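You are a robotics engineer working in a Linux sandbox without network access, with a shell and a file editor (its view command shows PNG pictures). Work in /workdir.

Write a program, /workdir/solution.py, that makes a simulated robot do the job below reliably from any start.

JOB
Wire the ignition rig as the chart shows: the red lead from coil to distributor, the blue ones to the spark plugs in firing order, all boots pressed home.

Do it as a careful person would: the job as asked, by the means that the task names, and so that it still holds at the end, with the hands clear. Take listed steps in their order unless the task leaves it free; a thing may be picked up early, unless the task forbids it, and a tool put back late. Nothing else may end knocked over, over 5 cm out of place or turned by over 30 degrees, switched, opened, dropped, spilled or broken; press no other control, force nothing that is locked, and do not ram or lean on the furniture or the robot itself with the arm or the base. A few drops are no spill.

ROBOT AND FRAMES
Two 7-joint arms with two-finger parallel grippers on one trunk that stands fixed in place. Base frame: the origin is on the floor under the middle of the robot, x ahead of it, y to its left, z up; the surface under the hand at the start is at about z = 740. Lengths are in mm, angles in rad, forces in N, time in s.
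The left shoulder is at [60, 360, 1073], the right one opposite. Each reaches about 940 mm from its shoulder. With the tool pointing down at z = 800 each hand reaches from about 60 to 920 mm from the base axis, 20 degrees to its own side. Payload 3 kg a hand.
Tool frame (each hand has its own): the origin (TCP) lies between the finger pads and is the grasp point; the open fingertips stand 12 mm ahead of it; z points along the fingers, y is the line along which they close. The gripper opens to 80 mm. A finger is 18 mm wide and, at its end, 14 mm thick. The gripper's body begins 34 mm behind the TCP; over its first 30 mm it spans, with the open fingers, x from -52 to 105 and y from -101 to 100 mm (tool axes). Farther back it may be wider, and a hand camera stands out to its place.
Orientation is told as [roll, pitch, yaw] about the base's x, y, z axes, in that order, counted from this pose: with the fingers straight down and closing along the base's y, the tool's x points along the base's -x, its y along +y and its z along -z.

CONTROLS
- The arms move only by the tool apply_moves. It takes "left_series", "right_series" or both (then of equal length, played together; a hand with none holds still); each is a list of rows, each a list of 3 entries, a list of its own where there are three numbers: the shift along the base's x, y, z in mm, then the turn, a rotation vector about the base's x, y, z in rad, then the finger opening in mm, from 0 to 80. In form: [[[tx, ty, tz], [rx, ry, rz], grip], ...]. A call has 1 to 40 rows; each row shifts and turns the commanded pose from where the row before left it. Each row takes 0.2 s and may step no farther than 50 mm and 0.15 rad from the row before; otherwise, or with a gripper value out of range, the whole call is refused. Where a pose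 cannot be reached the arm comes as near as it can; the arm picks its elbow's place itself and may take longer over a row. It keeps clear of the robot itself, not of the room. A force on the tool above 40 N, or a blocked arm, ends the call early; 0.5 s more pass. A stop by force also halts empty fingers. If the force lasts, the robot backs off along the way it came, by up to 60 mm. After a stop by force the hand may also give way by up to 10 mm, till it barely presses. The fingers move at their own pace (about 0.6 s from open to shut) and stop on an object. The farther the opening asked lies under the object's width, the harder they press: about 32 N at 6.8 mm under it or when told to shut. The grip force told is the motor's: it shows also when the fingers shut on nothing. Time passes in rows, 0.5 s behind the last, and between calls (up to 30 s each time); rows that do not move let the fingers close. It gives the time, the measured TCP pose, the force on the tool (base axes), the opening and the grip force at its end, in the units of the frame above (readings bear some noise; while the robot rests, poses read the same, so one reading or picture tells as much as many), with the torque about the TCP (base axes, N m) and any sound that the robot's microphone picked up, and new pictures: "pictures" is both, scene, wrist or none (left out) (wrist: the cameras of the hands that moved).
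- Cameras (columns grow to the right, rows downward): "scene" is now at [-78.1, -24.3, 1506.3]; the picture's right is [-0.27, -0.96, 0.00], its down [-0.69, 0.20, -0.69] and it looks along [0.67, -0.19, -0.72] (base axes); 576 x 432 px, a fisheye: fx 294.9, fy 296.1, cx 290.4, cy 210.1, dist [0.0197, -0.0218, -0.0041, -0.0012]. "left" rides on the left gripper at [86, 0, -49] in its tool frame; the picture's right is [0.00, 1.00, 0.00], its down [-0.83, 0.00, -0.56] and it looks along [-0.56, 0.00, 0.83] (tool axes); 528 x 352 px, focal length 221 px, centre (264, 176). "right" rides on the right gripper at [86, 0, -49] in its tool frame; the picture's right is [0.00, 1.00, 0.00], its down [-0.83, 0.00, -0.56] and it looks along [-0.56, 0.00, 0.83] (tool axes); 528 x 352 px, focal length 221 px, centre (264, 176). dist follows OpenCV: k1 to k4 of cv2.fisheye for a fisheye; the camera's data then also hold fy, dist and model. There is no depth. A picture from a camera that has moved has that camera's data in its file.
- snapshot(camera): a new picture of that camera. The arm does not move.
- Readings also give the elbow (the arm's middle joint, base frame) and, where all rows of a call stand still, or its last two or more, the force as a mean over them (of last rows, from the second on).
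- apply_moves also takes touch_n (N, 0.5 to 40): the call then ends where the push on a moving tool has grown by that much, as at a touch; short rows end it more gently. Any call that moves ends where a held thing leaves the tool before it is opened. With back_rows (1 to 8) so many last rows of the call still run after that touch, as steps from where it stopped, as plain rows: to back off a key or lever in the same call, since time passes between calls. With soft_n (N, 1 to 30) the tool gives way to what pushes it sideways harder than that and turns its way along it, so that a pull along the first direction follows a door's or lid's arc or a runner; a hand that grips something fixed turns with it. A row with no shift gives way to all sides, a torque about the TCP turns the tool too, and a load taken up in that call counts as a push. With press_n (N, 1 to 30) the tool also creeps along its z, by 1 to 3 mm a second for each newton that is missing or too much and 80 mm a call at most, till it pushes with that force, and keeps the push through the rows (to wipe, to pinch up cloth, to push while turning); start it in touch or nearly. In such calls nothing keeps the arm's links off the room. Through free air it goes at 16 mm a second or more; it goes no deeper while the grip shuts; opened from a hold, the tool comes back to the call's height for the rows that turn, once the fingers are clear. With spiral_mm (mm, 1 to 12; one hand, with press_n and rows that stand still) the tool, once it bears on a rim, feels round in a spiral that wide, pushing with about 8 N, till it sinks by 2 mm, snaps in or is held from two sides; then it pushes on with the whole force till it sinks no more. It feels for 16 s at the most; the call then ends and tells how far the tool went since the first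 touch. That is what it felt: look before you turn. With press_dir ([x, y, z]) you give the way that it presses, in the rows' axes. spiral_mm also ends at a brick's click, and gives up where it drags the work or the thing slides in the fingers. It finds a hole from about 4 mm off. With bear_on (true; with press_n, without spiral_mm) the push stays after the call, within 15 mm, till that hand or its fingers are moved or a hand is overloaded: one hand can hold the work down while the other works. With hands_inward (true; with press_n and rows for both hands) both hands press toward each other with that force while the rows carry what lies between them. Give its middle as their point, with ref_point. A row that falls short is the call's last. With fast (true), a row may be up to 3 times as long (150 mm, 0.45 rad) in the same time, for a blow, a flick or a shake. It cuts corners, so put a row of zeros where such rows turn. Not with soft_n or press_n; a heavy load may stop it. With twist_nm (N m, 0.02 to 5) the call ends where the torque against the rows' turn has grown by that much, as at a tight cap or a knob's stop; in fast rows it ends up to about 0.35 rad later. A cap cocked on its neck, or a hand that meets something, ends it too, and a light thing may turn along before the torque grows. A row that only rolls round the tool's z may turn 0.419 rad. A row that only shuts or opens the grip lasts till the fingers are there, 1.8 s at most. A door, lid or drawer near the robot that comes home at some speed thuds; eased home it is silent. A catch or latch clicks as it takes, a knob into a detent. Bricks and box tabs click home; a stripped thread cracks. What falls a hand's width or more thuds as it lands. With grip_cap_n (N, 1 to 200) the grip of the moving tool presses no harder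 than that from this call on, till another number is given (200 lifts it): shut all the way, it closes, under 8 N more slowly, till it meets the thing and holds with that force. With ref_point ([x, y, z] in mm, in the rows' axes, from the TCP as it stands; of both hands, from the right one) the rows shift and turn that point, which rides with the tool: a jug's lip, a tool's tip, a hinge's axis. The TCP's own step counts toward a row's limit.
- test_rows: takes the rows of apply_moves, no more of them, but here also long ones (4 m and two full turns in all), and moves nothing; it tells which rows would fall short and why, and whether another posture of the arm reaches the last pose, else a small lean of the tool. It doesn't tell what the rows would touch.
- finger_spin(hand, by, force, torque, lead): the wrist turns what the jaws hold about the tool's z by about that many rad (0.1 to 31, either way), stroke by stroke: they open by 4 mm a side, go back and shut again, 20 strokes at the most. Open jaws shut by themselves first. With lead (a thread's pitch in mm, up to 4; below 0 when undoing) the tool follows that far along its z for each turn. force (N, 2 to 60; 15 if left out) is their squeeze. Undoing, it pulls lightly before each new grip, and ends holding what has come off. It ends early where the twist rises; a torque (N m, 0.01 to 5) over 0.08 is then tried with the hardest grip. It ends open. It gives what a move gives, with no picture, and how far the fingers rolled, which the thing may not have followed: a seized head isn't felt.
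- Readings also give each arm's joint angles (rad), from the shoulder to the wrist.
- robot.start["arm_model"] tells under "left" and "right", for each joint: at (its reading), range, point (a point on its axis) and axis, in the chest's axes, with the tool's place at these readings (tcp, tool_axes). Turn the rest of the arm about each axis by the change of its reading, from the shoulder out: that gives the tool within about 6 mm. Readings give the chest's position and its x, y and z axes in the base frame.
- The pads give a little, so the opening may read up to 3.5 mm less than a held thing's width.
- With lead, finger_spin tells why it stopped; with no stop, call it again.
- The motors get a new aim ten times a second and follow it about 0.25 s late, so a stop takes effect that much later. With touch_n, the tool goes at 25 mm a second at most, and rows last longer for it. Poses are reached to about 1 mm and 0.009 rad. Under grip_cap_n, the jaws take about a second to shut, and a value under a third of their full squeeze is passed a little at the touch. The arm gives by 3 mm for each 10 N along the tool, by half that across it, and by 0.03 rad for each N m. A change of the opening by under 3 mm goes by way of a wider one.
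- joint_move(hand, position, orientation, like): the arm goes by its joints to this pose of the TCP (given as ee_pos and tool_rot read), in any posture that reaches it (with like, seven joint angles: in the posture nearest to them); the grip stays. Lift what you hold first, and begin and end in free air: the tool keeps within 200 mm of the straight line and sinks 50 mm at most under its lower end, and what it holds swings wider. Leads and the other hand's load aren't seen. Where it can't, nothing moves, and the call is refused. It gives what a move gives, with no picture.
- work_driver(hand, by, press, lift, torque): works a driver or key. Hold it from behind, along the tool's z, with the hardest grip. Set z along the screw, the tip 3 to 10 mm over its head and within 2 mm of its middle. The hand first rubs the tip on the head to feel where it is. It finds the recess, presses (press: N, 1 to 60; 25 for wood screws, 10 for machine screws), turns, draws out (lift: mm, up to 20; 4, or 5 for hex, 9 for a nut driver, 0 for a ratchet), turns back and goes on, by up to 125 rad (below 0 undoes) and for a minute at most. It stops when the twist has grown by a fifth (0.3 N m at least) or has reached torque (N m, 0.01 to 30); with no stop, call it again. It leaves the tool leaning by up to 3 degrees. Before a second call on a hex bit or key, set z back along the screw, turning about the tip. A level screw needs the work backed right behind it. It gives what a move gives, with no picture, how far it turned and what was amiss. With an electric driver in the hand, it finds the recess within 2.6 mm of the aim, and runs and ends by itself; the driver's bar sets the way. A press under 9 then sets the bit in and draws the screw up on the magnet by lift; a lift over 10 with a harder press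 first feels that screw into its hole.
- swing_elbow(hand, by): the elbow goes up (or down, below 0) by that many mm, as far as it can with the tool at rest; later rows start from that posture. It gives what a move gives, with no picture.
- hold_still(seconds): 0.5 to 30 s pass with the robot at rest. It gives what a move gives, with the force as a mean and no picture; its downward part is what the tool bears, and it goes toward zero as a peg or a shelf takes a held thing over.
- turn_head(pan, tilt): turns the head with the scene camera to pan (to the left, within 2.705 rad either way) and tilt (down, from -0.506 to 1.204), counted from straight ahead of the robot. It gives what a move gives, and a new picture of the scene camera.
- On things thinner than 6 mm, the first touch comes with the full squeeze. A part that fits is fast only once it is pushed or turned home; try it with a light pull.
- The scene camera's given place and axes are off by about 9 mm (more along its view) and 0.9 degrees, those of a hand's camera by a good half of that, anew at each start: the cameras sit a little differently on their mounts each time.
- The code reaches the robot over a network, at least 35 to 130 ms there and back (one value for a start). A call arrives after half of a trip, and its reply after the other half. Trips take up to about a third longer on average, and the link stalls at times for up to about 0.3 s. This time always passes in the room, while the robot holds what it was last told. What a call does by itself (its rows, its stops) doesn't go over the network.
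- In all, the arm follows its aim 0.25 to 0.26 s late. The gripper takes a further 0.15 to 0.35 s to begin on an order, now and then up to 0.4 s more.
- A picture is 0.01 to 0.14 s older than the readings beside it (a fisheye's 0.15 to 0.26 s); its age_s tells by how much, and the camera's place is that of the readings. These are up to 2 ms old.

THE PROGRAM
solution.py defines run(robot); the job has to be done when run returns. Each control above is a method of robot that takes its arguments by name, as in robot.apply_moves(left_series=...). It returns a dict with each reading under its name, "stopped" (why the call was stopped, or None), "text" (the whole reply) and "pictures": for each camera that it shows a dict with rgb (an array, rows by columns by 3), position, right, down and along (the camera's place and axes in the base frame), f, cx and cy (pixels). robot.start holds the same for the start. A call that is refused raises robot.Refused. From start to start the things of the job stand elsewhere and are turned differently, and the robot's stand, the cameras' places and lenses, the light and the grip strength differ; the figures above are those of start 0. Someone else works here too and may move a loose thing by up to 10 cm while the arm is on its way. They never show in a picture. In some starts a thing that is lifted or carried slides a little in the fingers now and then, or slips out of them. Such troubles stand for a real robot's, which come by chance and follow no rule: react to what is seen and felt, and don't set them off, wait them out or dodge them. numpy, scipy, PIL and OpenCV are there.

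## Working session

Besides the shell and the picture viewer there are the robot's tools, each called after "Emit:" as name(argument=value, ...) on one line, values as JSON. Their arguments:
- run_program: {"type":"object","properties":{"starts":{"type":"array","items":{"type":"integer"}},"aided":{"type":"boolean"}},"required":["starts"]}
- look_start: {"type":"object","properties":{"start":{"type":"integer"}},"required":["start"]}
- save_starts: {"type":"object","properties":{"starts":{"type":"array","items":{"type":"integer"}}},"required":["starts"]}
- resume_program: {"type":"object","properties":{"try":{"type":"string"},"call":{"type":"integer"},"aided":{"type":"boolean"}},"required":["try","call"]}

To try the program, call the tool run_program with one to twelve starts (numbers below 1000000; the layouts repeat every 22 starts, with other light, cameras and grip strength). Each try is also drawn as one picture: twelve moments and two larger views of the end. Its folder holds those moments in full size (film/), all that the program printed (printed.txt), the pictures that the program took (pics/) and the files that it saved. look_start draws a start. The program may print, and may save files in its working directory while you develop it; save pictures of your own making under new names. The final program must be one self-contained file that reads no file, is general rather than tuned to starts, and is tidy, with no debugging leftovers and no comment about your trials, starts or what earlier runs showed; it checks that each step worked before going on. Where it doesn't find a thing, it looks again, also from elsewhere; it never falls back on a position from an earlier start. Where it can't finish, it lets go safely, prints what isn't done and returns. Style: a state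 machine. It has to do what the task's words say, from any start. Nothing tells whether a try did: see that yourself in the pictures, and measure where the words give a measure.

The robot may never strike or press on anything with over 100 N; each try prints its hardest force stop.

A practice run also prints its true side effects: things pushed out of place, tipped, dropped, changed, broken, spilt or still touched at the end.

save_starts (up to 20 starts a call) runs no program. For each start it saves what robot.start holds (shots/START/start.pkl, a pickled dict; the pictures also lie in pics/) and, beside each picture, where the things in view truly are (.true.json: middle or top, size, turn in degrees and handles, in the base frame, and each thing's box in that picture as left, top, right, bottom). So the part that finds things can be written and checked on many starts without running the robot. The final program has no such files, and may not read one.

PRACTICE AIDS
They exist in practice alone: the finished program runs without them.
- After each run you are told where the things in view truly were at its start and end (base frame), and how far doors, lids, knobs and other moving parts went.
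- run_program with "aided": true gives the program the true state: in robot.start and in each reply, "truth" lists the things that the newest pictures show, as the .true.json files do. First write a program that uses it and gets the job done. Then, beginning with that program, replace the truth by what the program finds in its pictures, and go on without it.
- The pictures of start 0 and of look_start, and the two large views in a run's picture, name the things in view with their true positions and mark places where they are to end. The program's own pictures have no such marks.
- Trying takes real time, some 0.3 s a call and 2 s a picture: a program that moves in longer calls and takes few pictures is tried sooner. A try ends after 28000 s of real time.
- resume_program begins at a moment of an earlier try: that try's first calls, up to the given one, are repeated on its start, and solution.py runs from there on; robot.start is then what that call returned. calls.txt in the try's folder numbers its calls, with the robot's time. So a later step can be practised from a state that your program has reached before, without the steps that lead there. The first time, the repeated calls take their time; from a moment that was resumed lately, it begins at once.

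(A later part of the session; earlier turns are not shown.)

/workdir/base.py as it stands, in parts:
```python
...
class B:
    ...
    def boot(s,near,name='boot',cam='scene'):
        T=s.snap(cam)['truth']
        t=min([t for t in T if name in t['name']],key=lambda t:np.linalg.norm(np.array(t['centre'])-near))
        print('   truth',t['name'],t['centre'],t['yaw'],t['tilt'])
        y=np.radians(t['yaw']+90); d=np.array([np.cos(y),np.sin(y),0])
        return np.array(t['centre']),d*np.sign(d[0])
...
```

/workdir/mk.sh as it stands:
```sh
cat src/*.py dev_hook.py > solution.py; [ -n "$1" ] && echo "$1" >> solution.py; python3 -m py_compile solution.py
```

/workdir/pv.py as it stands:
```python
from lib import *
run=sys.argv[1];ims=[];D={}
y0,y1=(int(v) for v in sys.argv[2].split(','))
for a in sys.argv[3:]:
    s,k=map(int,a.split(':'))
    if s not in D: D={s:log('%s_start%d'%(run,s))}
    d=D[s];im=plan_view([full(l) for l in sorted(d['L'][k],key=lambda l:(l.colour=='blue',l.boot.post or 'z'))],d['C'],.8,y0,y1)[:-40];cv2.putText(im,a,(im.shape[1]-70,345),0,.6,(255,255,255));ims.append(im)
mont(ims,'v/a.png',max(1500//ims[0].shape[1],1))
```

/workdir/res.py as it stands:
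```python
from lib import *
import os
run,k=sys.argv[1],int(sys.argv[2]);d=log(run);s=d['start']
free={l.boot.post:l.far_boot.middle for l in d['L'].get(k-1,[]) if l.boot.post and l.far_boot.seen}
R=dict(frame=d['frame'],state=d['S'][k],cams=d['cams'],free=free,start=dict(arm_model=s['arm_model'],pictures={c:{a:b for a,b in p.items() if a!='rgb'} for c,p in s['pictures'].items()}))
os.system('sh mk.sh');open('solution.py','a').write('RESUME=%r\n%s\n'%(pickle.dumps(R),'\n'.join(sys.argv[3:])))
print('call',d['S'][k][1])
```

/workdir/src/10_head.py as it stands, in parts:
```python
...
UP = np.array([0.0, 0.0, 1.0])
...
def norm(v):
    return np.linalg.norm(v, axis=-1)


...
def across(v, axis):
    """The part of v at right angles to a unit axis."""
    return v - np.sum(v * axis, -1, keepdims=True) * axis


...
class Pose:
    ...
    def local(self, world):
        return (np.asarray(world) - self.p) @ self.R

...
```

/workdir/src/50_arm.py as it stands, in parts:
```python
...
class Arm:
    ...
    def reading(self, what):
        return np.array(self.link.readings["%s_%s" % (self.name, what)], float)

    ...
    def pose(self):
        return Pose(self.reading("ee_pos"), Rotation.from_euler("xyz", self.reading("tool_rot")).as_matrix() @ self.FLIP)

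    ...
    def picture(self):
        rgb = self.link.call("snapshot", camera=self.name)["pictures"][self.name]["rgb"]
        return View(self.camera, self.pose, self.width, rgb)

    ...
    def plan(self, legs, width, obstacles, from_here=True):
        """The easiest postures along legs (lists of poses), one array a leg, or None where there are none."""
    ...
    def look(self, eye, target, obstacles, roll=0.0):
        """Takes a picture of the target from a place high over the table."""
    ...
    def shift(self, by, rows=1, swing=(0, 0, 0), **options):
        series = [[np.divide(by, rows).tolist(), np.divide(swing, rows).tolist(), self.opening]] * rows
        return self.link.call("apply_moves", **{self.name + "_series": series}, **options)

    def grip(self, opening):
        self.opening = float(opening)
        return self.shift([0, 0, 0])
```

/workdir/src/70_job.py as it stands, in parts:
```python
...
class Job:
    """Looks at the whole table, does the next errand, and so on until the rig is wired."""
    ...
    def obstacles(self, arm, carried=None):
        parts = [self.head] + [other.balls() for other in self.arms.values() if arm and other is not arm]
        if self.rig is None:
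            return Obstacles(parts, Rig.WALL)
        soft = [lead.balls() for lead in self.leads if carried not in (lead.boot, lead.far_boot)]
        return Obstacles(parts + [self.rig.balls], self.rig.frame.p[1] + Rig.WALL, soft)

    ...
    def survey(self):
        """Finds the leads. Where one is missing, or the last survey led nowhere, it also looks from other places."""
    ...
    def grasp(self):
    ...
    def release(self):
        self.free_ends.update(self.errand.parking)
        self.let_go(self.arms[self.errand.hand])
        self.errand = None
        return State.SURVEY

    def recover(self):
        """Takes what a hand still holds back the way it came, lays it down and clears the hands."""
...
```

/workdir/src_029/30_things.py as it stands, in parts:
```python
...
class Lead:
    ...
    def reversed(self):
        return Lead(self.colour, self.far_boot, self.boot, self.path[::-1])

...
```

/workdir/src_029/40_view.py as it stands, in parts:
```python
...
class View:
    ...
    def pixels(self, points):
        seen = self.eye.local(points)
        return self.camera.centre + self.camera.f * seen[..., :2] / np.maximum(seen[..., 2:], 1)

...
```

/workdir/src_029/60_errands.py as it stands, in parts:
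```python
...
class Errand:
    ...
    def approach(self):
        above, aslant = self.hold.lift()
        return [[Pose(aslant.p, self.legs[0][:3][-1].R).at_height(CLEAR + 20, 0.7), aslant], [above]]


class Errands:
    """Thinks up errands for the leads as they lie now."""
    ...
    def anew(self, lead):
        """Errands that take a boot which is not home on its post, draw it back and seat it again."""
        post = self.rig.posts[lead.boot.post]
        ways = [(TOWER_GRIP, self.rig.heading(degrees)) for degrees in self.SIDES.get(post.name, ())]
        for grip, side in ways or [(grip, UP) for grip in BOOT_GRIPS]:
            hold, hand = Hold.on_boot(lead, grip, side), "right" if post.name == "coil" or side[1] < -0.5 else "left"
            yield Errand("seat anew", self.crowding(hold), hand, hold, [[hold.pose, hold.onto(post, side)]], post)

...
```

```bash
cd /workdir && grep -v "#[0-9]* force\|#[0-9]* apply" runs/030_start87/log.txt | sed 's/ out//;s/ F /:/;s/None//;s/ *pull /</;s/ *push />/' | tr '\n' ' ' | sed 's/ease/\nease/g;s/  */ /g'
```

```text
 S14 #819 t1266 views 8 cpu 7 start 0.00:-0.4 <0.00:-0.0 <0.00:2.0 <0.00:2.9 <0.10:3.7 <0.10:4.0 <0.10:9.1 <0.10:9.6 <1.20:9.4 >1.20:8.2 >1.20:8.7 >1.20:5.6 >1.20:5.9 >1.20:5.2 >1.20:2.3 >1.20:-0.0 >1.20:-3.4 >1.20:-4.2 >1.20:-3.5 >1.10:-6.6 >0.90:-7.4 >0.90:-7.8 >0.40:-8.5 >0.40:-7.9 >0.10:-8.9 
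ease 0.10:1.9 <0.10:2.1 <0.10:5.5 <0.10:6.2 <0.20:8.3 <0.20:7.9 <0.80:10.3 <0.80:9.5 <0.80:8.9 <1.40:9.7 <1.70:9.3 <2.20:9.6 <2.70:9.5 >2.70:7.8 >2.70:8.3 >2.70:3.7 >2.70:5.5 >2.70:3.0 >2.70:3.2 >2.70:2.8 >2.60:0.2 >2.60:-0.2 >2.60:-3.9 >2.60:-5.7 >2.60:-5.5 >2.20:-8.0 >2.00:-7.6 >2.00:-7.9 >0.60:-9.5 >0.60:-8.2 >0.10:-8.0 >0.10:-8.2 >-0.10:-13.0 
ease 0.00:-0.3 <0.00:4.0 <0.00:6.8 <0.00:6.1 <0.00:8.1 <0.00:7.9 <0.10:8.5 <0.10:8.2 <1.00:8.3 <1.00:8.7 <1.50:9.6 <1.50:9.4 <1.50:8.9 <2.90:9.2 <3.50:9.4 <4.60:9.8 <4.60:8.8 <7.60:3.3 >7.70:0.5 >7.70:-0.6 >7.20:-2.4 >7.20:-2.9 >7.00:-3.9 >6.90:-5.1 >6.80:-3.9 >6.80:-2.9 >6.30:-5.1 >6.00:-5.8 >5.40:-7.5 >5.40:-8.2 >5.40:-7.9 >4.50:-10.5 >4.50:-10.6 >2.70:-8.5 >2.60:-8.3 >2.60:-6.9 >2.10:-7.9 >1.30:-8.1 >1.30:-8.3 >0.80:-8.8 >0.10:-8.6 >0.10:-10.5 >0.00:-14.4 
ease 0.10:1.9 <0.10:2.2 <0.10:3.3 <0.10:5.9 <0.10:5.6 <0.10:8.0 <0.10:9.0 <0.80:8.6 <1.30:10.2 <1.80:10.1 <2.00:8.1 <2.40:9.7 <3.30:10.0 <3.30:9.7 <6.30:4.7 <6.50:2.9 <6.50:4.3 <6.70:4.3 <8.30:3.1 <8.30:3.6 <9.00:3.0 <9.80:2.9 <10.40:4.3 <10.90:3.6 <11.90:2.9 >11.90:4.9 >11.90:0.7 >11.80:-1.1 >11.80:-1.6 >11.40:-2.2 >10.30:-2.7 >9.90:0.1 >9.40:-2.1 >9.40:-1.9 >9.20:-2.6 >7.70:-1.9 >6.80:-3.5 >6.80:-3.9 >6.80:-3.4 >6.80:-4.1 >6.30:-5.6 >6.10:-6.4 >5.40:-8.1 >5.00:-8.5 >5.00:-9.8 >4.80:-10.3 >4.80:-10.1 >4.80:-9.5 >4.50:-11.1 >3.00:-9.0 >1.40:-8.3 >1.30:-8.5 >0.30:-7.3 >0.30:-7.3 >0.30:-7.6 >0.10:-9.6 >0.10:-10.8 
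ease 0.20:1.0 S15 #1018 t1451 views 8 cpu 7 start 0.00:-0.1 <0.00:-0.4 <0.00:3.2 <0.10:3.6 <0.10:5.6 <0.10:5.1 <0.10:5.4 <0.10:7.9 <0.10:8.2 >0.10:8.1 >0.10:7.3 >0.10:5.2 >0.10:5.9 >0.10:-0.1 >0.10:-0.4 >0.10:0.1 >0.10:0.3 >0.10:-0.5 >0.10:0.1 >0.10:-0.3 >0.10:-0.8 >0.10:-1.0 >0.10:-2.9 >0.10:-3.4 >0.10:-6.3 
ease 0.10:-0.1 <0.10:2.2 <0.10:2.3 <0.10:4.9 <0.20:6.0 <0.20:6.5 <0.90:7.0 <0.90:7.9 <1.80:6.6 <2.60:9.3 <2.90:8.7 <5.80:3.6 <6.20:3.8 >6.20:4.8 >6.20:0.7 >6.20:1.5 >6.20:2.5 >6.20:0.3 >6.20:-3.1 >6.20:-2.0 >6.10:-4.9 >6.10:-5.5 >5.60:-6.4 >5.50:-7.4 >5.00:-8.2 >5.00:-6.5 >4.90:-6.9 >4.60:-7.7 >4.60:-8.0 >4.30:-10.1 >4.00:-11.3 >3.40:-11.5 >2.00:-9.7 
ease 1.90:0.9 <1.90:1.6 <2.00:1.8 <2.00:2.2 <2.00:2.9 <2.00:4.7 <2.00:5.8 <2.00:8.6 <2.40:8.3 <3.10:9.0 <3.30:9.2 <6.60:3.0 <6.70:3.0 <6.90:3.0 <6.90:3.1 <7.00:1.4 <7.00:2.4 <7.10:2.3 >7.10:3.3 >7.40:0.4 >7.40:-0.9 >7.20:-3.2 >6.90:-2.6 >6.60:-1.8 >6.30:-4.7 >6.30:-5.1 >6.30:-4.6 >6.20:-5.2 >6.20:-4.3 >5.40:-6.9 >5.30:-6.5 >5.30:-6.5 >4.60:-8.0 >4.60:-8.1 >4.40:-9.1 >4.20:-10.4 >4.00:-11.1 >3.70:-12.9 >3.60:-12.4 >3.50:-14.0 >3.50:-12.5 >3.50:-12.9 >0.80:-9.7 
ease 0.70:0.8 <0.70:0.3 <0.70:0.3 <0.70:3.0 <0.70:3.9 <0.80:5.6 <0.80:8.0 <1.70:8.6 <1.80:8.5 <1.80:9.6 <3.00:8.8 <6.30:2.8 <7.80:3.9 <7.90:1.4 <8.20:2.8 <8.20:-2.6 <8.20:-0.3 <8.20:-0.7 <8.20:-0.4 <8.20:2.8 <8.30:4.1 <11.10:-0.9 pop <10.80:-1.1 <10.70:-0.3 <11.30:0.8 >11.30:0.2 >11.30:-3.0 >10.20:-3.3 >10.20:-2.8 >10.20:-3.4 >10.00:-2.0 >9.20:-3.1 >9.10:-3.6 >9.10:-3.5 >8.70:-4.0 >7.80:-1.7 >6.80:-3.3 >6.80:-3.5 >6.30:-3.7 >6.30:-4.4 >5.60:-6.2 >5.30:-6.6 >5.30:-6.9 >4.90:-8.1 >4.80:-9.4 >4.80:-9.5 >4.30:-11.1 >4.30:-11.5 >4.30:-10.6 >4.30:-11.6 >4.30:-10.3 >3.40:-12.3 >1.80:-9.3 >1.70:-9.4 >1.30:-9.8 >0.90:-10.1 snap >0.40:-9.9 
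ease 0.40:-4.4 S16 #1217 t1638 views 8 cpu 5 All five leads are wired and pressed home. sim 1638 real 270 cpu 21 setbacks 0 errands 16 
```

```bash
cd /workdir && export OMP_NUM_THREADS=1 && cat > pre3.txt <<'E'
LIMITS=4,22
def PRE(J):
  J.survey()
  for P in ('far left','near left','far right','near right','centre','coil','plug 1','plug 2','plug 3','plug 4','far left','near left'):
    E=Errands(J.rig,J.leads,J.obstacles(None),[])
    lead=[e for l in J.leads for e in (l,l.reversed()) if e.boot.post==P][0]
    for e in sorted(E.anew(lead),key=lambda e:e.cost):
        a=J.arms[e.hand];e.routes=a.plan(e.approach()+e.legs,e.hold.opening,J.obstacles(a),from_here=False)
        if e.routes: break
    else:
        print(P,'no route');continue
    try:
        J.errand=e;J.grasp();ax=e.post.axis;o=[]
        def tell(r): o.append('%.1f:%.0f'%((p0-a.pose.p)@ax,a.reading('force')@ax))
        p0=a.pose.p;tell(a.shift([0,0,0],3))
        for n in (4,20,20): tell(a.shift([0,0,0],8,press_n=n,press_dir=ax.tolist()))
        tell(a.shift([0,0,0],3))
        print(P,'cost %.1f w %.1f'%(e.cost,a.width),e.hold.side,o)
        J.release()
    except Setback as x:
        print(P,x);J.recover()
    J.errands+=1
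E
python res.py 029_start96 14 "$(cat pre3.txt)"; grep -c refused runs/029_start96/log.txt
```

```text
call 838
0
```

Emit:
resume_program(try="029_start96", call=836)

```text
start 96: the program ran to its end; ended at 1772 s after 284 calls; force stops 2, the hardest at 40 N; side effects: none; picture: runs/031_start96/film.png
truly, at the start (base frame, mm): blue ignition lead middle [608.0, 83.0, 744.0]; black tower boot middle [738.0, 126.0, 749.0], turned -58.0 degrees; orange plug boot middle [697.0, 178.0, 748.0], turned -58.0 degrees; blue ignition lead middle [420.0, -117.0, 744.0]; black tower boot middle [557.0, -143.0, 749.0], turned -87.0 degrees; orange plug boot middle [539.0, -54.0, 753.0], turned -76.0 degrees; blue ignition lead middle [520.0, -63.0, 746.0]; black tower boot middle [634.0, -136.0, 749.0], turned -110.0 degrees; orange plug boot middle [649.0, -81.0, 748.0], turned -111.0 degrees; blue ignition lead middle [529.0, -206.0, 744.0]; black tower boot middle [650.0, -269.0, 749.0], turned -104.0 degrees; orange plug boot middle [659.0, -204.0, 748.0], turned -104.0 degrees; red ignition lead middle [630.0, -393.0, 744.0]; black tower boot middle [728.0, -484.0, 749.0], turned -119.0 degrees; black tower boot middle [759.0, -426.0, 749.0], turned -119.0 degrees
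truly, at the end (base frame, mm): blue ignition lead middle [649.0, -96.0, 839.0]; black tower boot middle [735.0, -188.0, 860.0], turned -13.0 degrees; orange plug boot middle [710.0, 65.0, 785.0], turned -89.0 degrees; blue ignition lead middle [641.0, -111.0, 856.0]; black tower boot middle [734.0, -232.0, 860.0], turned 174.0 degrees; orange plug boot middle [710.0, 19.0, 785.0], turned -90.0 degrees; blue ignition lead middle [657.0, -156.0, 864.0]; black tower boot middle [779.0, -232.0, 860.0], turned 164.0 degrees; orange plug boot middle [710.0, -73.0, 785.0], turned -90.0 degrees; blue ignition lead middle [693.0, -124.0, 851.0]; black tower boot middle [780.0, -188.0, 861.0], turned 20.0 degrees; orange plug boot middle [710.0, -27.0, 785.0], turned -90.0 degrees; red ignition lead middle [647.0, -241.0, 857.0]; black tower boot middle [756.0, -210.0, 861.0], turned 180.0 degrees; black tower boot middle [717.0, -330.0, 785.0], turned -91.0 degrees
All five leads are wired and pressed home.
sim 1772 real 280 cpu 16 setbacks 0 errands 25
```

```bash
cd /workdir && grep -v "spiral\|force.*\(1[5-9]\|2[0-9]\)\.[0-9]\] " runs/031_start96/log.txt | cut -c1-170
```

```text
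  S14 #838 t1373 views 8 cpu 6 
     #869 force left [1.8, 8.5, 0.4] [21, 33, 124]
     #870 apply_moves heard=None stopped=stopped in row 1 (left hand): the force on the tool passed its limit a
     #870 force left [-4.8, 9.1, 3.0] [21, 35, 135]
     #871 apply_moves heard=None stopped=stopped in row 3 (left hand): the force on the tool passed its limit a
     #871 force left [-5.0, 7.1, 4.2] [21, 39, 140]
     #872 force left [-4.5, 9.2, 3.6] [22, 39, 140]
far left cost 7.1 w 5.5 [-0.4  0.9  0. ] ['4.2:-4', '4.2:-4', '3.9:-21', '3.9:-20', '3.9:-20']
     #892 apply_moves heard=None stopped=stopped in row 5 (left hand): the force on the tool changed by as much
near left a finger has come down on something
far right cost 0.0 w 17.6 [-0.1 -1.   0. ] ['0.0:-1', '0.0:-4', '-0.4:-19', '-0.4:-20', '-0.4:-21']
     #935 force right [-4.6, -0.5, 3.6] [-23, -29, 123]
near right cost 0.0 w 18.0 [-0. -1.  0.] ['0.0:-2', '0.0:-4', '-0.2:-19', '-0.2:-21', '-0.2:-22']
centre no route
     #959 force right [-17.6, 3.0, 3.5] [-43, -120, 54]
     #960 force right [-21.3, 2.2, 4.8] [-43, -120, 54]
     #961 force right [-21.2, 1.8, 5.7] [-43, -120, 54]
coil cost 0.0 w 18.1 [0. 0. 1.] ['-0.0:-2', '-0.0:-2', '-0.2:-18', '-0.2:-21', '-0.2:-21']
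     #983 force left [-19.1, 5.2, 4.3] [-47, 275, 53]
     #984 force left [-18.5, 6.2, 4.8] [-47, 275, 53]
     #985 force left [-18.9, 6.4, 4.2] [-47, 275, 53]
plug 1 cost 0.0 w 16.1 [0. 0. 1.] ['0.0:0', '0.0:-2', '-0.5:-19', '-0.6:-19', '-0.6:-19']
     #1007 force left [-21.2, 3.9, 5.9] [-46, 229, 53]
     #1008 force left [-21.4, 3.7, 5.2] [-46, 229, 53]
     #1009 force left [-21.2, 3.8, 5.1] [-46, 229, 53]
plug 2 cost 0.0 w 15.8 [0. 0. 1.] ['0.0:0', '0.0:-3', '-0.3:-21', '-0.3:-21', '-0.3:-21']
     #1030 force left [-6.6, 3.2, 1.4] [-47, 183, 51]
     #1031 force left [-19.7, 7.2, 4.0] [-46, 183, 51]
     #1032 force left [-22.7, 7.2, 4.8] [-46, 183, 51]
     #1033 force left [-22.3, 6.2, 5.2] [-46, 183, 51]
plug 3 cost 0.0 w 16.0 [0. 0. 1.] ['0.0:-1', '0.0:-7', '-0.3:-20', '-0.3:-23', '-0.3:-22']
     #1054 force left [-6.6, 3.6, 2.5] [-47, 137, 52]
     #1055 force left [-23.4, 10.7, 6.4] [-47, 137, 52]
     #1056 force left [-18.9, 8.3, 4.8] [-47, 137, 52]
     #1057 force left [-19.0, 8.4, 5.7] [-47, 137, 52]
plug 4 cost 9.4 w 16.3 [0. 0. 1.] ['0.0:0', '0.0:-7', '-0.3:-23', '-0.3:-19', '-0.4:-19']
     #1074 force left [-2.5, 8.1, 0.9] [11, 51, 122]
far left the left hand is caught on something
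     #1075 force left [1.0, 5.5, 0.6] [13, 57, 123]
     #1091 apply_moves heard=None stopped=stopped in row 4 (left hand): the force on the tool changed by as much
near left a finger has come down on something
  S25 #1099 t1772 views 8 cpu 5 
All five leads are wired and pressed home.
sim 1772 real 280 cpu 16 setbacks 0 errands 25
```

```bash
cd /workdir && export OMP_NUM_THREADS=1; grep -H "force" runs/02[3459]_start*/log.txt | grep -v "tool" | awk -F'[][]' '{split($4,p,","); if (p[3]>100 && p[1]>-120) print}' | sed 's/runs.//;s/.log.txt: *//' ; sed -n 712,732p runs/029_start96/calls.txt | tr '\n' ';'; grep -A3 "^E12" runs/029_start96/log.txt | cut -c1-150; python pv.py 029 420,-200 96:11 96:12 107:11 101:11 91:13 106:14
```

```text
023_start18#787 force left [0.1, -5.9, -0.3] [1, 119, 172]
023_start6#882 force left [-1.7, -5.1, -0.6] [0, 118, 173]
025_start80#1028 force left [-2.2, -5.7, 0.9] [4, 119, 171]
029_start96#728 force left [-2.2, -10.1, -2.5] [6, 109, 164]
712 1137.0 s snapshot;713 1138.3 s joint_move;714 1140.6 s apply_moves;715 1141.6 s apply_moves;716 1143.8 s apply_moves;717 1145.0 s joint_move;718 1146.2 s joint_move;719 1147.9 s joint_move;720 1150.0 s joint_move;721 1152.6 s joint_move;722 1153.9 s joint_move;723 1155.0 s joint_move;724 1156.0 s joint_move;725 1161.0 s apply_moves;726 1162.2 s apply_moves;727 1163.4 s apply_moves;728 1164.8 s joint_move;729 1167.4 s apply_moves;730 1168.6 s joint_move;731 1170.4 s joint_move;732 1171.5 s joint_move;E12 seat far left left grip 0.72 back 0 cost 0.9 from [-260, 2, 24] to [19, 29, 150] cpu 1
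     #728 force left [-2.2, -10.1, -2.5] [6, 109, 164]
  S12 #736 t1212 views 8 cpu 6 b plug 2--264,47,9@-89R | b plug 4--273,-46,9@-91R
E13 seat far right right grip 0.72 back 0 cost 0.5 from [-273, -44, 17] to [22, -30, 149] cpu 0
```

View /workdir/v/a.png

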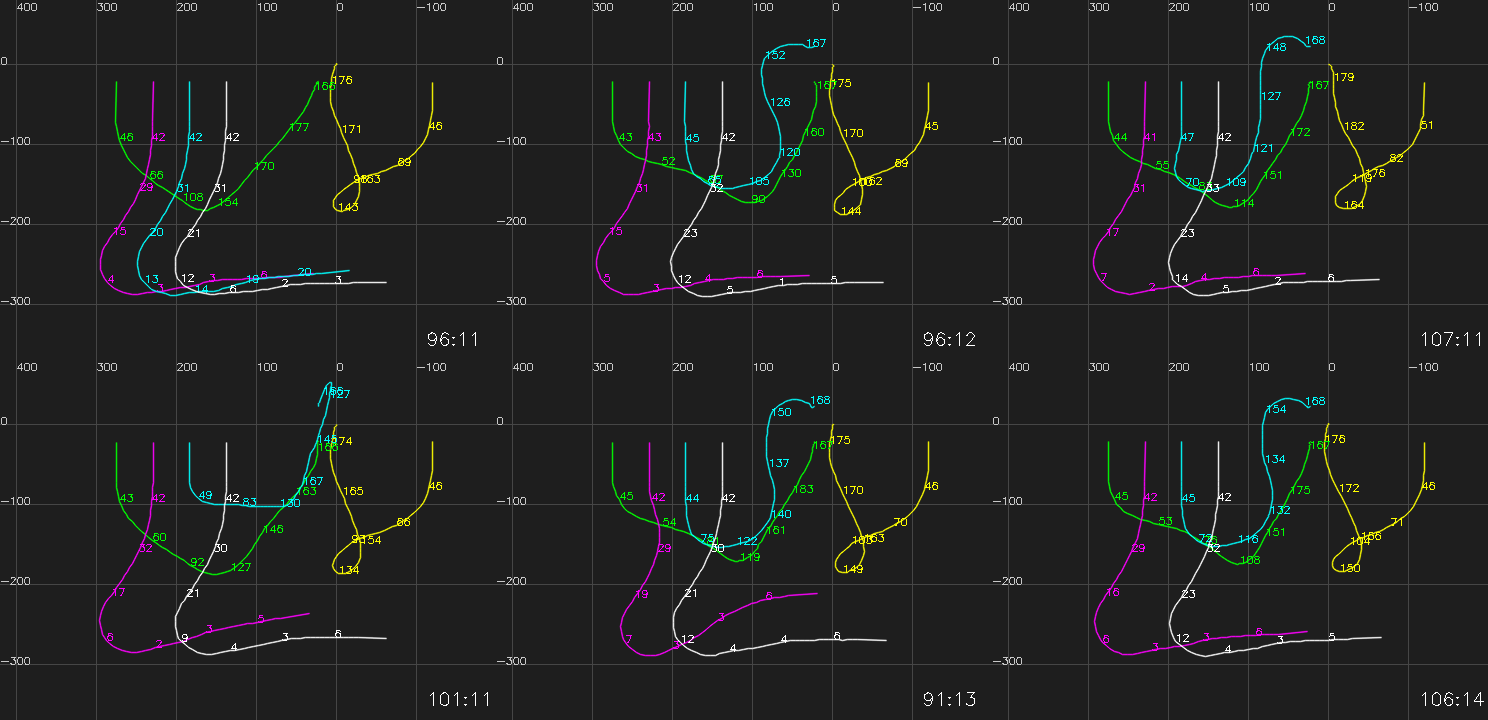

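```bash
cd /workdir && export OMP_NUM_THREADS=1 && cat > pre4.txt <<'E'
Job.run=lambda J:None
def PRE(J):
    a,b=J.arms['left'],J.arms['right'];W=J.rig.frame.world;a.opening=0;b.opening=80;ims=[]
    def see():
        for eye in ((-170,-110,270),(10,-140,300)):
            try: ims.append(b.look(W(eye),W((10,60,160)),J.obstacles(None)).rgb)
            except Setback as x: print(x)
    see();a.grip(25);P=a.pose;a.shift(-25*P.R[:,2],3)
    away=35*UP-95*across(P.R[:,2],UP)+0.7*(10-J.rig.frame.local(P.p)[0])*J.rig.ahead
    for i in range(8):
        a.shift(away/8,2);print(J.rig.frame.local(a.pose.p),a.reading('force'),a.reading('wrist_torque')*100)
        if i in(3,7): see()
    cv2.imwrite('m.png',np.vstack([np.hstack([cv2.resize(i[50:290,110:430],None,fx=1.6,fy=1.6) for i in ims[k::2]]) for k in (0,1)])[...,::-1])
E
python res.py 029_start96 11 "$(cat pre4.txt)"
```

```text
call 680
```

Emit:
resume_program(try="029_start96", call=725)

```text
start 96: the program ran to its end; ended at 1193 s after 28 calls; force stops 0; side effects: none; picture: runs/032_start96/film.png
truly, at the start (base frame, mm): blue ignition lead middle [608.0, 83.0, 744.0]; black tower boot middle [738.0, 126.0, 749.0], turned -58.0 degrees; orange plug boot middle [697.0, 178.0, 748.0], turned -58.0 degrees; blue ignition lead middle [420.0, -117.0, 744.0]; black tower boot middle [557.0, -143.0, 749.0], turned -87.0 degrees; orange plug boot middle [539.0, -54.0, 753.0], turned -76.0 degrees; blue ignition lead middle [520.0, -63.0, 746.0]; black tower boot middle [634.0, -136.0, 749.0], turned -110.0 degrees; orange plug boot middle [649.0, -81.0, 748.0], turned -111.0 degrees; blue ignition lead middle [529.0, -206.0, 744.0]; black tower boot middle [650.0, -269.0, 749.0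], turned -104.0 degrees; orange plug boot middle [659.0, -204.0, 748.0], turned -104.0 degrees; red ignition lead middle [630.0, -393.0, 744.0]; black tower boot middle [728.0, -484.0, 749.0], turned -119.0 degrees; black tower boot middle [759.0, -426.0, 749.0], turned -119.0 degrees
truly, at the end (base frame, mm): blue ignition lead middle [643.0, -91.0, 840.0]; black tower boot middle [734.0, -187.0, 860.0], turned -6.0 degrees; orange plug boot middle [710.0, 65.0, 785.0], turned -88.0 degrees; blue ignition lead middle [533.0, 6.0, 755.0]; black tower boot middle [493.0, -163.0, 749.0], turned -178.0 degrees; orange plug boot middle [710.0, 19.0, 785.0], turned -90.0 degrees; blue ignition lead middle [530.0, -87.0, 757.0]; black tower boot middle [484.0, -256.0, 749.0], turned -178.0 degrees; orange plug boot middle [710.0, -73.0, 785.0], turned -90.0 degrees; blue ignition lead middle [684.0, -111.0, 851.0]; black tower boot middle [779.0, -186.0, 861.0], turned 25.0 degrees; orange plug boot middle [710.0, -27.0, 785.0], turned -90.0 degrees; red ignition lead middle [647.0, -247.0, 864.0]; black tower boot middle [756.0, -210.0, 861.0], turned 179.0 degrees; black tower boot middle [717.0, -330.0, 785.0], turned -91.0 degrees; wiring chart middle [942.0, -53.0, 873.0], turned -93.0 degrees
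[-26.7 119.  172.8] [ 0.2 -0.8 -0.2] [-4. -2.  1.]
sim 1193 real 41 cpu 1 setbacks 0 errands 11
```

```bash
cd /workdir && cat runs/032_start96/log.txt | cut -c1-150
```

```text
[  5.9  56.9 141.5] [-0.7 -3.1  1.2] [ 3. -2. -3.]
[  2.2  65.9 145.7] [-0.4 -0.7  0.5] [ 3.  1. -2.]
[ -3.5  74.  150.7] [-0.1 -3.   0.3] [ 3.  3. -4.]
[ -7.8  82.2 155.4] [-0.2 -2.7  0.3] [-2.  1. -7.]
[-13.3  90.7 159.7] [ 0.2 -3.8 -0.2] [-1.  3. -6.]
[-17.9  99.2 162.9] [ 0.4 -4.5  0.5] [ -6.   1. -15.]
[-22.  108.3 168. ] [-0.3 -3.9  0.6] [-5.  4. -9.]
[-26.7 119.  172.8] [ 0.2 -0.8 -0.2] [-4. -2.  1.]
sim 1193 real 41 cpu 1 setbacks 0 errands 11
```

View /workdir/runs/032_start96/m.png

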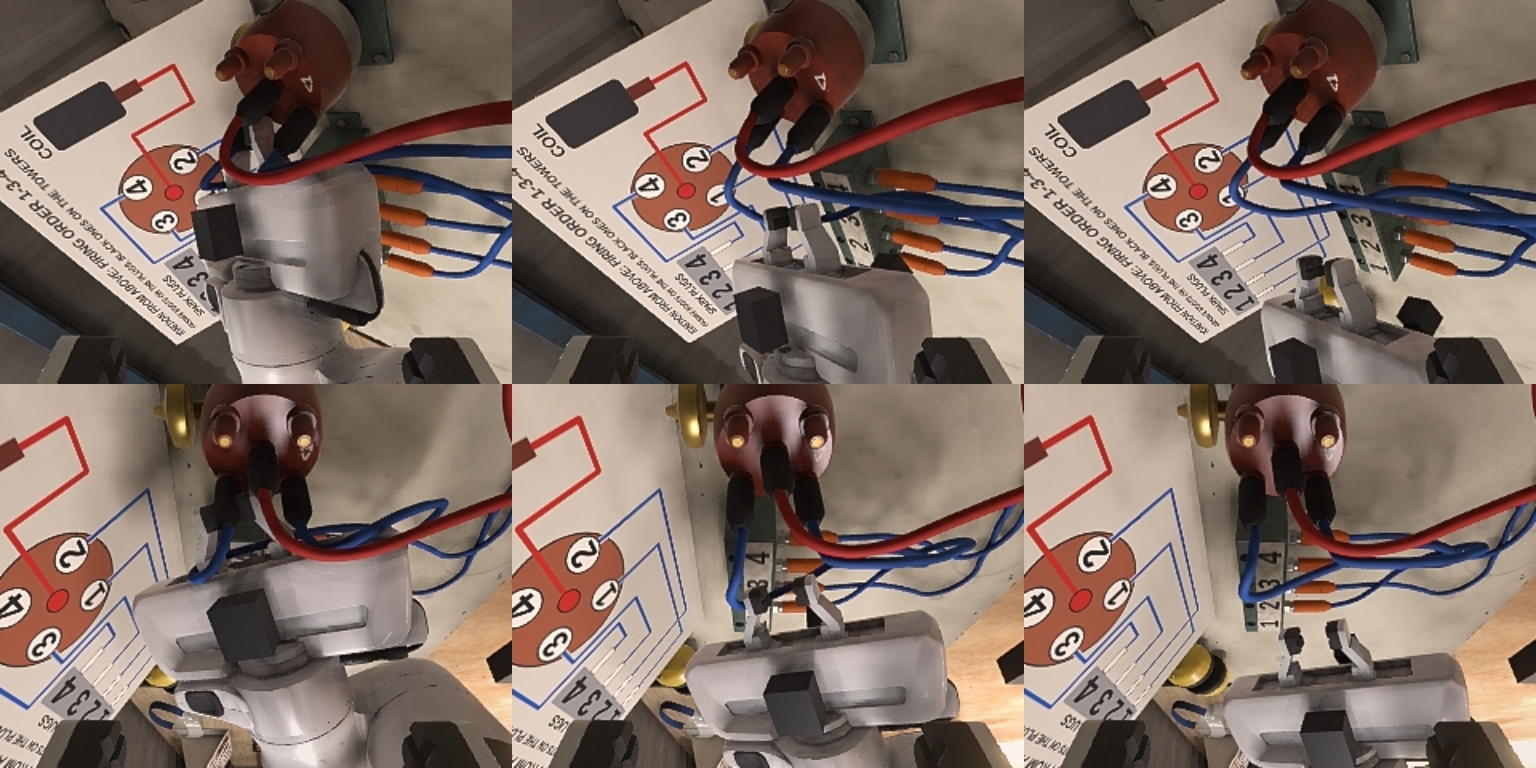

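```bash
cd /workdir && export OMP_NUM_THREADS=1 && cat > pre5.txt <<'E'
Job.run=lambda J:None
def PRE(J):
    a=J.arms[HAND];a.opening=0
    a.grip(25);P=a.pose;z=P.R[:,2];o=[]
    for i in range(3): a.shift(-25/3*z,1);o.append(a.reading('force'))
    for away,n in eval(AWAY):
      for i in range(n):
        a.shift(away/n,1);o.append(a.reading('force'))
    print(np.array(o).T)
    print(norm(np.array(o)).round(1))
HAND='left'
E
python res.py 029_start96 11 "$(cat pre5.txt)" "AWAY='[(-100*z,9),(60*UP,4)]'"
```

```text
call 680
```

Emit:
resume_program(try="029_start96", call=725)

```text
start 96: the program ran to its end; ended at 1176 s after 17 calls; force stops 0; side effects: none; picture: runs/033_start96/film.png
truly, at the start (base frame, mm): blue ignition lead middle [608.0, 83.0, 744.0]; black tower boot middle [738.0, 126.0, 749.0], turned -58.0 degrees; orange plug boot middle [697.0, 178.0, 748.0], turned -58.0 degrees; blue ignition lead middle [420.0, -117.0, 744.0]; black tower boot middle [557.0, -143.0, 749.0], turned -87.0 degrees; orange plug boot middle [539.0, -54.0, 753.0], turned -76.0 degrees; blue ignition lead middle [520.0, -63.0, 746.0]; black tower boot middle [634.0, -136.0, 749.0], turned -110.0 degrees; orange plug boot middle [649.0, -81.0, 748.0], turned -111.0 degrees; blue ignition lead middle [529.0, -206.0, 744.0]; black tower boot middle [650.0, -269.0, 749.0], turned -104.0 degrees; orange plug boot middle [659.0, -204.0, 748.0], turned -104.0 degrees; red ignition lead middle [630.0, -393.0, 744.0]; black tower boot middle [728.0, -484.0, 749.0], turned -119.0 degrees; black tower boot middle [759.0, -426.0, 749.0], turned -119.0 degrees
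truly, at the end (base frame, mm): blue ignition lead middle [643.0, -90.0, 842.0]; black tower boot middle [734.0, -187.0, 860.0], turned -6.0 degrees; orange plug boot middle [710.0, 65.0, 785.0], turned -88.0 degrees; blue ignition lead middle [533.0, 6.0, 755.0]; black tower boot middle [493.0, -163.0, 749.0], turned -178.0 degrees; orange plug boot middle [710.0, 19.0, 785.0], turned -90.0 degrees; blue ignition lead middle [530.0, -87.0, 757.0]; black tower boot middle [484.0, -256.0, 749.0], turned -178.0 degrees; orange plug boot middle [710.0, -73.0, 785.0], turned -90.0 degrees; blue ignition lead middle [682.0, -110.0, 852.0]; black tower boot middle [779.0, -186.0, 861.0], turned 25.0 degrees; orange plug boot middle [710.0, -27.0, 785.0], turned -90.0 degrees; red ignition lead middle [647.0, -247.0, 864.0]; black tower boot middle [756.0, -210.0, 861.0], turned 180.0 degrees; black tower boot middle [717.0, -330.0, 785.0], turned -91.0 degrees; wiring chart middle [942.0, -53.0, 873.0], turned -93.0 degrees
[2.4 2.2 2.  1.9 1.3 1.4 3.9 4.9 2.8 4.5 0.9 1.  1.4 0.6 1.1 0.8]
sim 1176 real 14 cpu 0 setbacks 0 errands 11
```

```bash
cd /workdir && cat runs/033_start96/log.txt | cut -c1-150; for r in 025_start80 023_start18 023_start6 029_start107 029_start91; do echo $r $(grep -A4 "seat far left" runs/$r/log.txt | grep -o "S[0-9]* #[0-9]*" | head -1) $(grep -c refused runs/$r/log.txt) $(awk '$4=="apply_moves"{n++; if(n==1){f=$1;d=$2-t}} $4!="apply_moves"{if(n==3&&d>3.2)printf "%d ",f; n=0} {t=$2}' runs/$r/calls.txt); done
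```

```text
[[-1.3 -1.2 -0.1 -1.  -0.7 -0.2 -0.4 -0.2  0.5  0.6  0.3  0.7  0.9  0.3  0.9  0.1]
 [-1.9 -1.5 -1.6 -1.4 -1.  -1.1 -3.8 -4.9 -2.7 -4.5  0.4 -0.6  0.2  0.  -0.6  0.8]
 [ 0.6  1.1  1.2  0.7  0.4 -0.9 -0.5 -0.5 -0.2 -0.2  0.8  0.5 -1.   0.5  0.2 -0.1]]
[2.4 2.2 2.  1.9 1.3 1.4 3.9 4.9 2.8 4.5 0.9 1.  1.4 0.6 1.1 0.8]
sim 1176 real 14 cpu 0 setbacks 0 errands 11
025_start80 S17 #1036 0 548 601 663 727 792 917 970 1025 1081 1133
023_start18 S13 #791 0 309 360 422 486 559 692 745 800 853 905
023_start6 S13 #886 1 388 436 495 555 623 693 841 894 944 995
029_start107 S11 #645 0 302 587 638 686 735
029_start91 S13 #754 0 406 695 747 795 892
```

```bash
cd /workdir && export OMP_NUM_THREADS=1 && python res.py 029_start96 11 "$(cat pre5.txt)" "AWAY='[(70*UP-25*across(z,UP),7),(60*UP,4)]'"
```

```text
call 680
```

Emit:
resume_program(try="029_start96", call=725)

```text
start 96: the program ran to its end; ended at 1174 s after 15 calls; force stops 0; side effects: none; picture: runs/034_start96/film.png
truly, at the start (base frame, mm): blue ignition lead middle [608.0, 83.0, 744.0]; black tower boot middle [738.0, 126.0, 749.0], turned -58.0 degrees; orange plug boot middle [697.0, 178.0, 748.0], turned -58.0 degrees; blue ignition lead middle [420.0, -117.0, 744.0]; black tower boot middle [557.0, -143.0, 749.0], turned -87.0 degrees; orange plug boot middle [539.0, -54.0, 753.0], turned -76.0 degrees; blue ignition lead middle [520.0, -63.0, 746.0]; black tower boot middle [634.0, -136.0, 749.0], turned -110.0 degrees; orange plug boot middle [649.0, -81.0, 748.0], turned -111.0 degrees; blue ignition lead middle [529.0, -206.0, 744.0]; black tower boot middle [650.0, -269.0, 749.0], turned -104.0 degrees; orange plug boot middle [659.0, -204.0, 748.0],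 turned -104.0 degrees; red ignition lead middle [630.0, -393.0, 744.0]; black tower boot middle [728.0, -484.0, 749.0], turned -119.0 degrees; black tower boot middle [759.0, -426.0, 749.0], turned -119.0 degrees
truly, at the end (base frame, mm): blue ignition lead middle [643.0, -91.0, 842.0]; black tower boot middle [734.0, -187.0, 860.0], turned -6.0 degrees; orange plug boot middle [710.0, 65.0, 785.0], turned -88.0 degrees; blue ignition lead middle [533.0, 6.0, 755.0]; black tower boot middle [493.0, -163.0, 749.0], turned -178.0 degrees; orange plug boot middle [710.0, 19.0, 785.0], turned -90.0 degrees; blue ignition lead middle [530.0, -87.0, 757.0]; black tower boot middle [484.0, -256.0, 749.0], turned -178.0 degrees; orange plug boot middle [710.0, -73.0, 785.0], turned -90.0 degrees; blue ignition lead middle [682.0, -113.0, 856.0]; black tower boot middle [779.0, -186.0, 863.0], turned 25.0 degrees; orange plug boot middle [710.0, -27.0, 785.0], turned -90.0 degrees; red ignition lead middle [647.0, -247.0, 864.0]; black tower boot middle [756.0, -210.0, 861.0], turned 180.0 degrees; black tower boot middle [717.0, -330.0, 785.0], turned -91.0 degrees; wiring chart middle [942.0, -53.0, 873.0], turned -93.0 degrees
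[ 2.4  2.2  2.   1.7  1.1  2.5  5.3  8.5 15.6 20.4 25.3  1.8  1.8  0.7]
sim 1174 real 15 cpu 0 setbacks 0 errands 11
```

```bash
cd /workdir && export OMP_NUM_THREADS=1; python res.py 029_start96 11 "$(cat pre5.txt)" "AWAY='[(np.array([-45,85,5.]),9),(60*UP-40*z,4)]'"
```

```text
call 680
```

Emit:
resume_program(try="029_start96", call=725)

```text
start 96: the program ran to its end; ended at 1176 s after 17 calls; force stops 0; side effects: none; picture: runs/035_start96/film.png
truly, at the start (base frame, mm): blue ignition lead middle [608.0, 83.0, 744.0]; black tower boot middle [738.0, 126.0, 749.0], turned -58.0 degrees; orange plug boot middle [697.0, 178.0, 748.0], turned -58.0 degrees; blue ignition lead middle [420.0, -117.0, 744.0]; black tower boot middle [557.0, -143.0, 749.0], turned -87.0 degrees; orange plug boot middle [539.0, -54.0, 753.0], turned -76.0 degrees; blue ignition lead middle [520.0, -63.0, 746.0]; black tower boot middle [634.0, -136.0, 749.0], turned -110.0 degrees; orange plug boot middle [649.0, -81.0, 748.0], turned -111.0 degrees; blue ignition lead middle [529.0, -206.0, 744.0]; black tower boot middle [650.0, -269.0, 749.0], turned -104.0 degrees; orange plug boot middle [659.0, -204.0, 748.0], turned -104.0 degrees; red ignition lead middle [630.0, -393.0, 744.0]; black tower boot middle [728.0, -484.0, 749.0], turned -119.0 degrees; black tower boot middle [759.0, -426.0, 749.0], turned -119.0 degrees
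truly, at the end (base frame, mm): blue ignition lead middle [643.0, -90.0, 843.0]; black tower boot middle [734.0, -187.0, 860.0], turned -6.0 degrees; orange plug boot middle [710.0, 65.0, 785.0], turned -88.0 degrees; blue ignition lead middle [533.0, 6.0, 755.0]; black tower boot middle [493.0, -163.0, 749.0], turned -178.0 degrees; orange plug boot middle [710.0, 19.0, 785.0], turned -90.0 degrees; blue ignition lead middle [530.0, -87.0, 757.0]; black tower boot middle [484.0, -256.0, 749.0], turned -178.0 degrees; orange plug boot middle [710.0, -73.0, 785.0], turned -90.0 degrees; blue ignition lead middle [683.0, -108.0, 851.0]; black tower boot middle [779.0, -186.0, 862.0], turned 26.0 degrees; orange plug boot middle [710.0, -27.0, 785.0], turned -90.0 degrees; red ignition lead middle [647.0, -247.0, 864.0]; black tower boot middle [756.0, -210.0, 861.0], turned 179.0 degrees; black tower boot middle [717.0, -330.0, 785.0], turned -91.0 degrees; wiring chart middle [942.0, -53.0, 873.0], turned -93.0 degrees
[2.5 2.4 2.7 2.2 1.1 2.3 4.1 4.8 5.1 6.5 6.9 5.8 1.  0.9 0.8 1.1]
sim 1176 real 24 cpu 0 setbacks 0 errands 11
```

```bash
cd /workdir && export OMP_NUM_THREADS=1; cat > pre6.txt <<'E'
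Job.run=lambda J:None
def PRE(J):
    a,b=J.arms['left'],J.arms['right'];W=J.rig.frame.world;a.opening=0;b.opening=80;ims=[];o=[]
    b.look(W((70,-60,260)),W((20,70,150)),J.obstacles(None))
    def see():
        v=b.picture();c=np.clip(v.pixels(a.pose.p).astype(int),[80,80],[448,272])
        ims.append(np.vstack([cv2.resize(a.picture().rgb[100:352,138:390],(375,375)),cv2.resize(v.rgb[c[1]-80:c[1]+80,c[0]-80:c[0]+80],(375,375),interpolation=cv2.INTER_CUBIC)]))
    a.grip(25);P=a.pose;z=P.R[:,2];a.shift(-25*z,3);see()
    for i in range(6):
        a.shift(-12*z,1);o.append(a.reading('force'))
        if i%2: see()
    a.grip(12);o.append(a.reading('force'))
    for i in range(4): a.shift(-12*z,1);o.append(a.reading('force'))
    cv2.imwrite('m.png',np.hstack(ims)[...,::-1]);print(norm(np.array(o)).round(1))
E
python res.py 029_start96 11 "$(cat pre6.txt)"
```

```text
call 680
```

Emit:
resume_program(try="029_start96", call=725)

```text
start 96: the program ran to its end; ended at 1181 s after 24 calls; force stops 0; side effects: none; picture: runs/036_start96/film.png
truly, at the start (base frame, mm): blue ignition lead middle [608.0, 83.0, 744.0]; black tower boot middle [738.0, 126.0, 749.0], turned -58.0 degrees; orange plug boot middle [697.0, 178.0, 748.0], turned -58.0 degrees; blue ignition lead middle [420.0, -117.0, 744.0]; black tower boot middle [557.0, -143.0, 749.0], turned -87.0 degrees; orange plug boot middle [539.0, -54.0, 753.0], turned -76.0 degrees; blue ignition lead middle [520.0, -63.0, 746.0]; black tower boot middle [634.0, -136.0, 749.0], turned -110.0 degrees; orange plug boot middle [649.0, -81.0, 748.0], turned -111.0 degrees; blue ignition lead middle [529.0, -206.0, 744.0]; black tower boot middle [650.0, -269.0, 749.0], turned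 -104.0 degrees; orange plug boot middle [659.0, -204.0, 748.0], turned -104.0 degrees; red ignition lead middle [630.0, -393.0, 744.0]; black tower boot middle [728.0, -484.0, 749.0], turned -119.0 degrees; black tower boot middle [759.0, -426.0, 749.0], turned -119.0 degrees
truly, at the end (base frame, mm): blue ignition lead middle [643.0, -91.0, 841.0]; black tower boot middle [734.0, -187.0, 860.0], turned -6.0 degrees; orange plug boot middle [710.0, 65.0, 785.0], turned -88.0 degrees; blue ignition lead middle [533.0, 6.0, 755.0]; black tower boot middle [493.0, -163.0, 749.0], turned -178.0 degrees; orange plug boot middle [710.0, 19.0, 785.0], turned -90.0 degrees; blue ignition lead middle [530.0, -87.0, 757.0]; black tower boot middle [484.0, -256.0, 749.0], turned -178.0 degrees; orange plug boot middle [710.0, -73.0, 785.0], turned -90.0 degrees; blue ignition lead middle [682.0, -111.0, 851.0]; black tower boot middle [779.0, -186.0, 861.0], turned 25.0 degrees; orange plug boot middle [710.0, -27.0, 785.0], turned -90.0 degrees; red ignition lead middle [647.0, -247.0, 864.0]; black tower boot middle [756.0, -210.0, 861.0], turned 179.0 degrees; black tower boot middle [717.0, -330.0, 785.0], turned -91.0 degrees; wiring chart middle [942.0, -53.0, 873.0], turned -93.0 degrees
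[2.4 2.3 1.7 3.5 4.6 4.8 2.  1.1 1.6 1.7 0.7]
sim 1181 real 43 cpu 1 setbacks 0 errands 11
```

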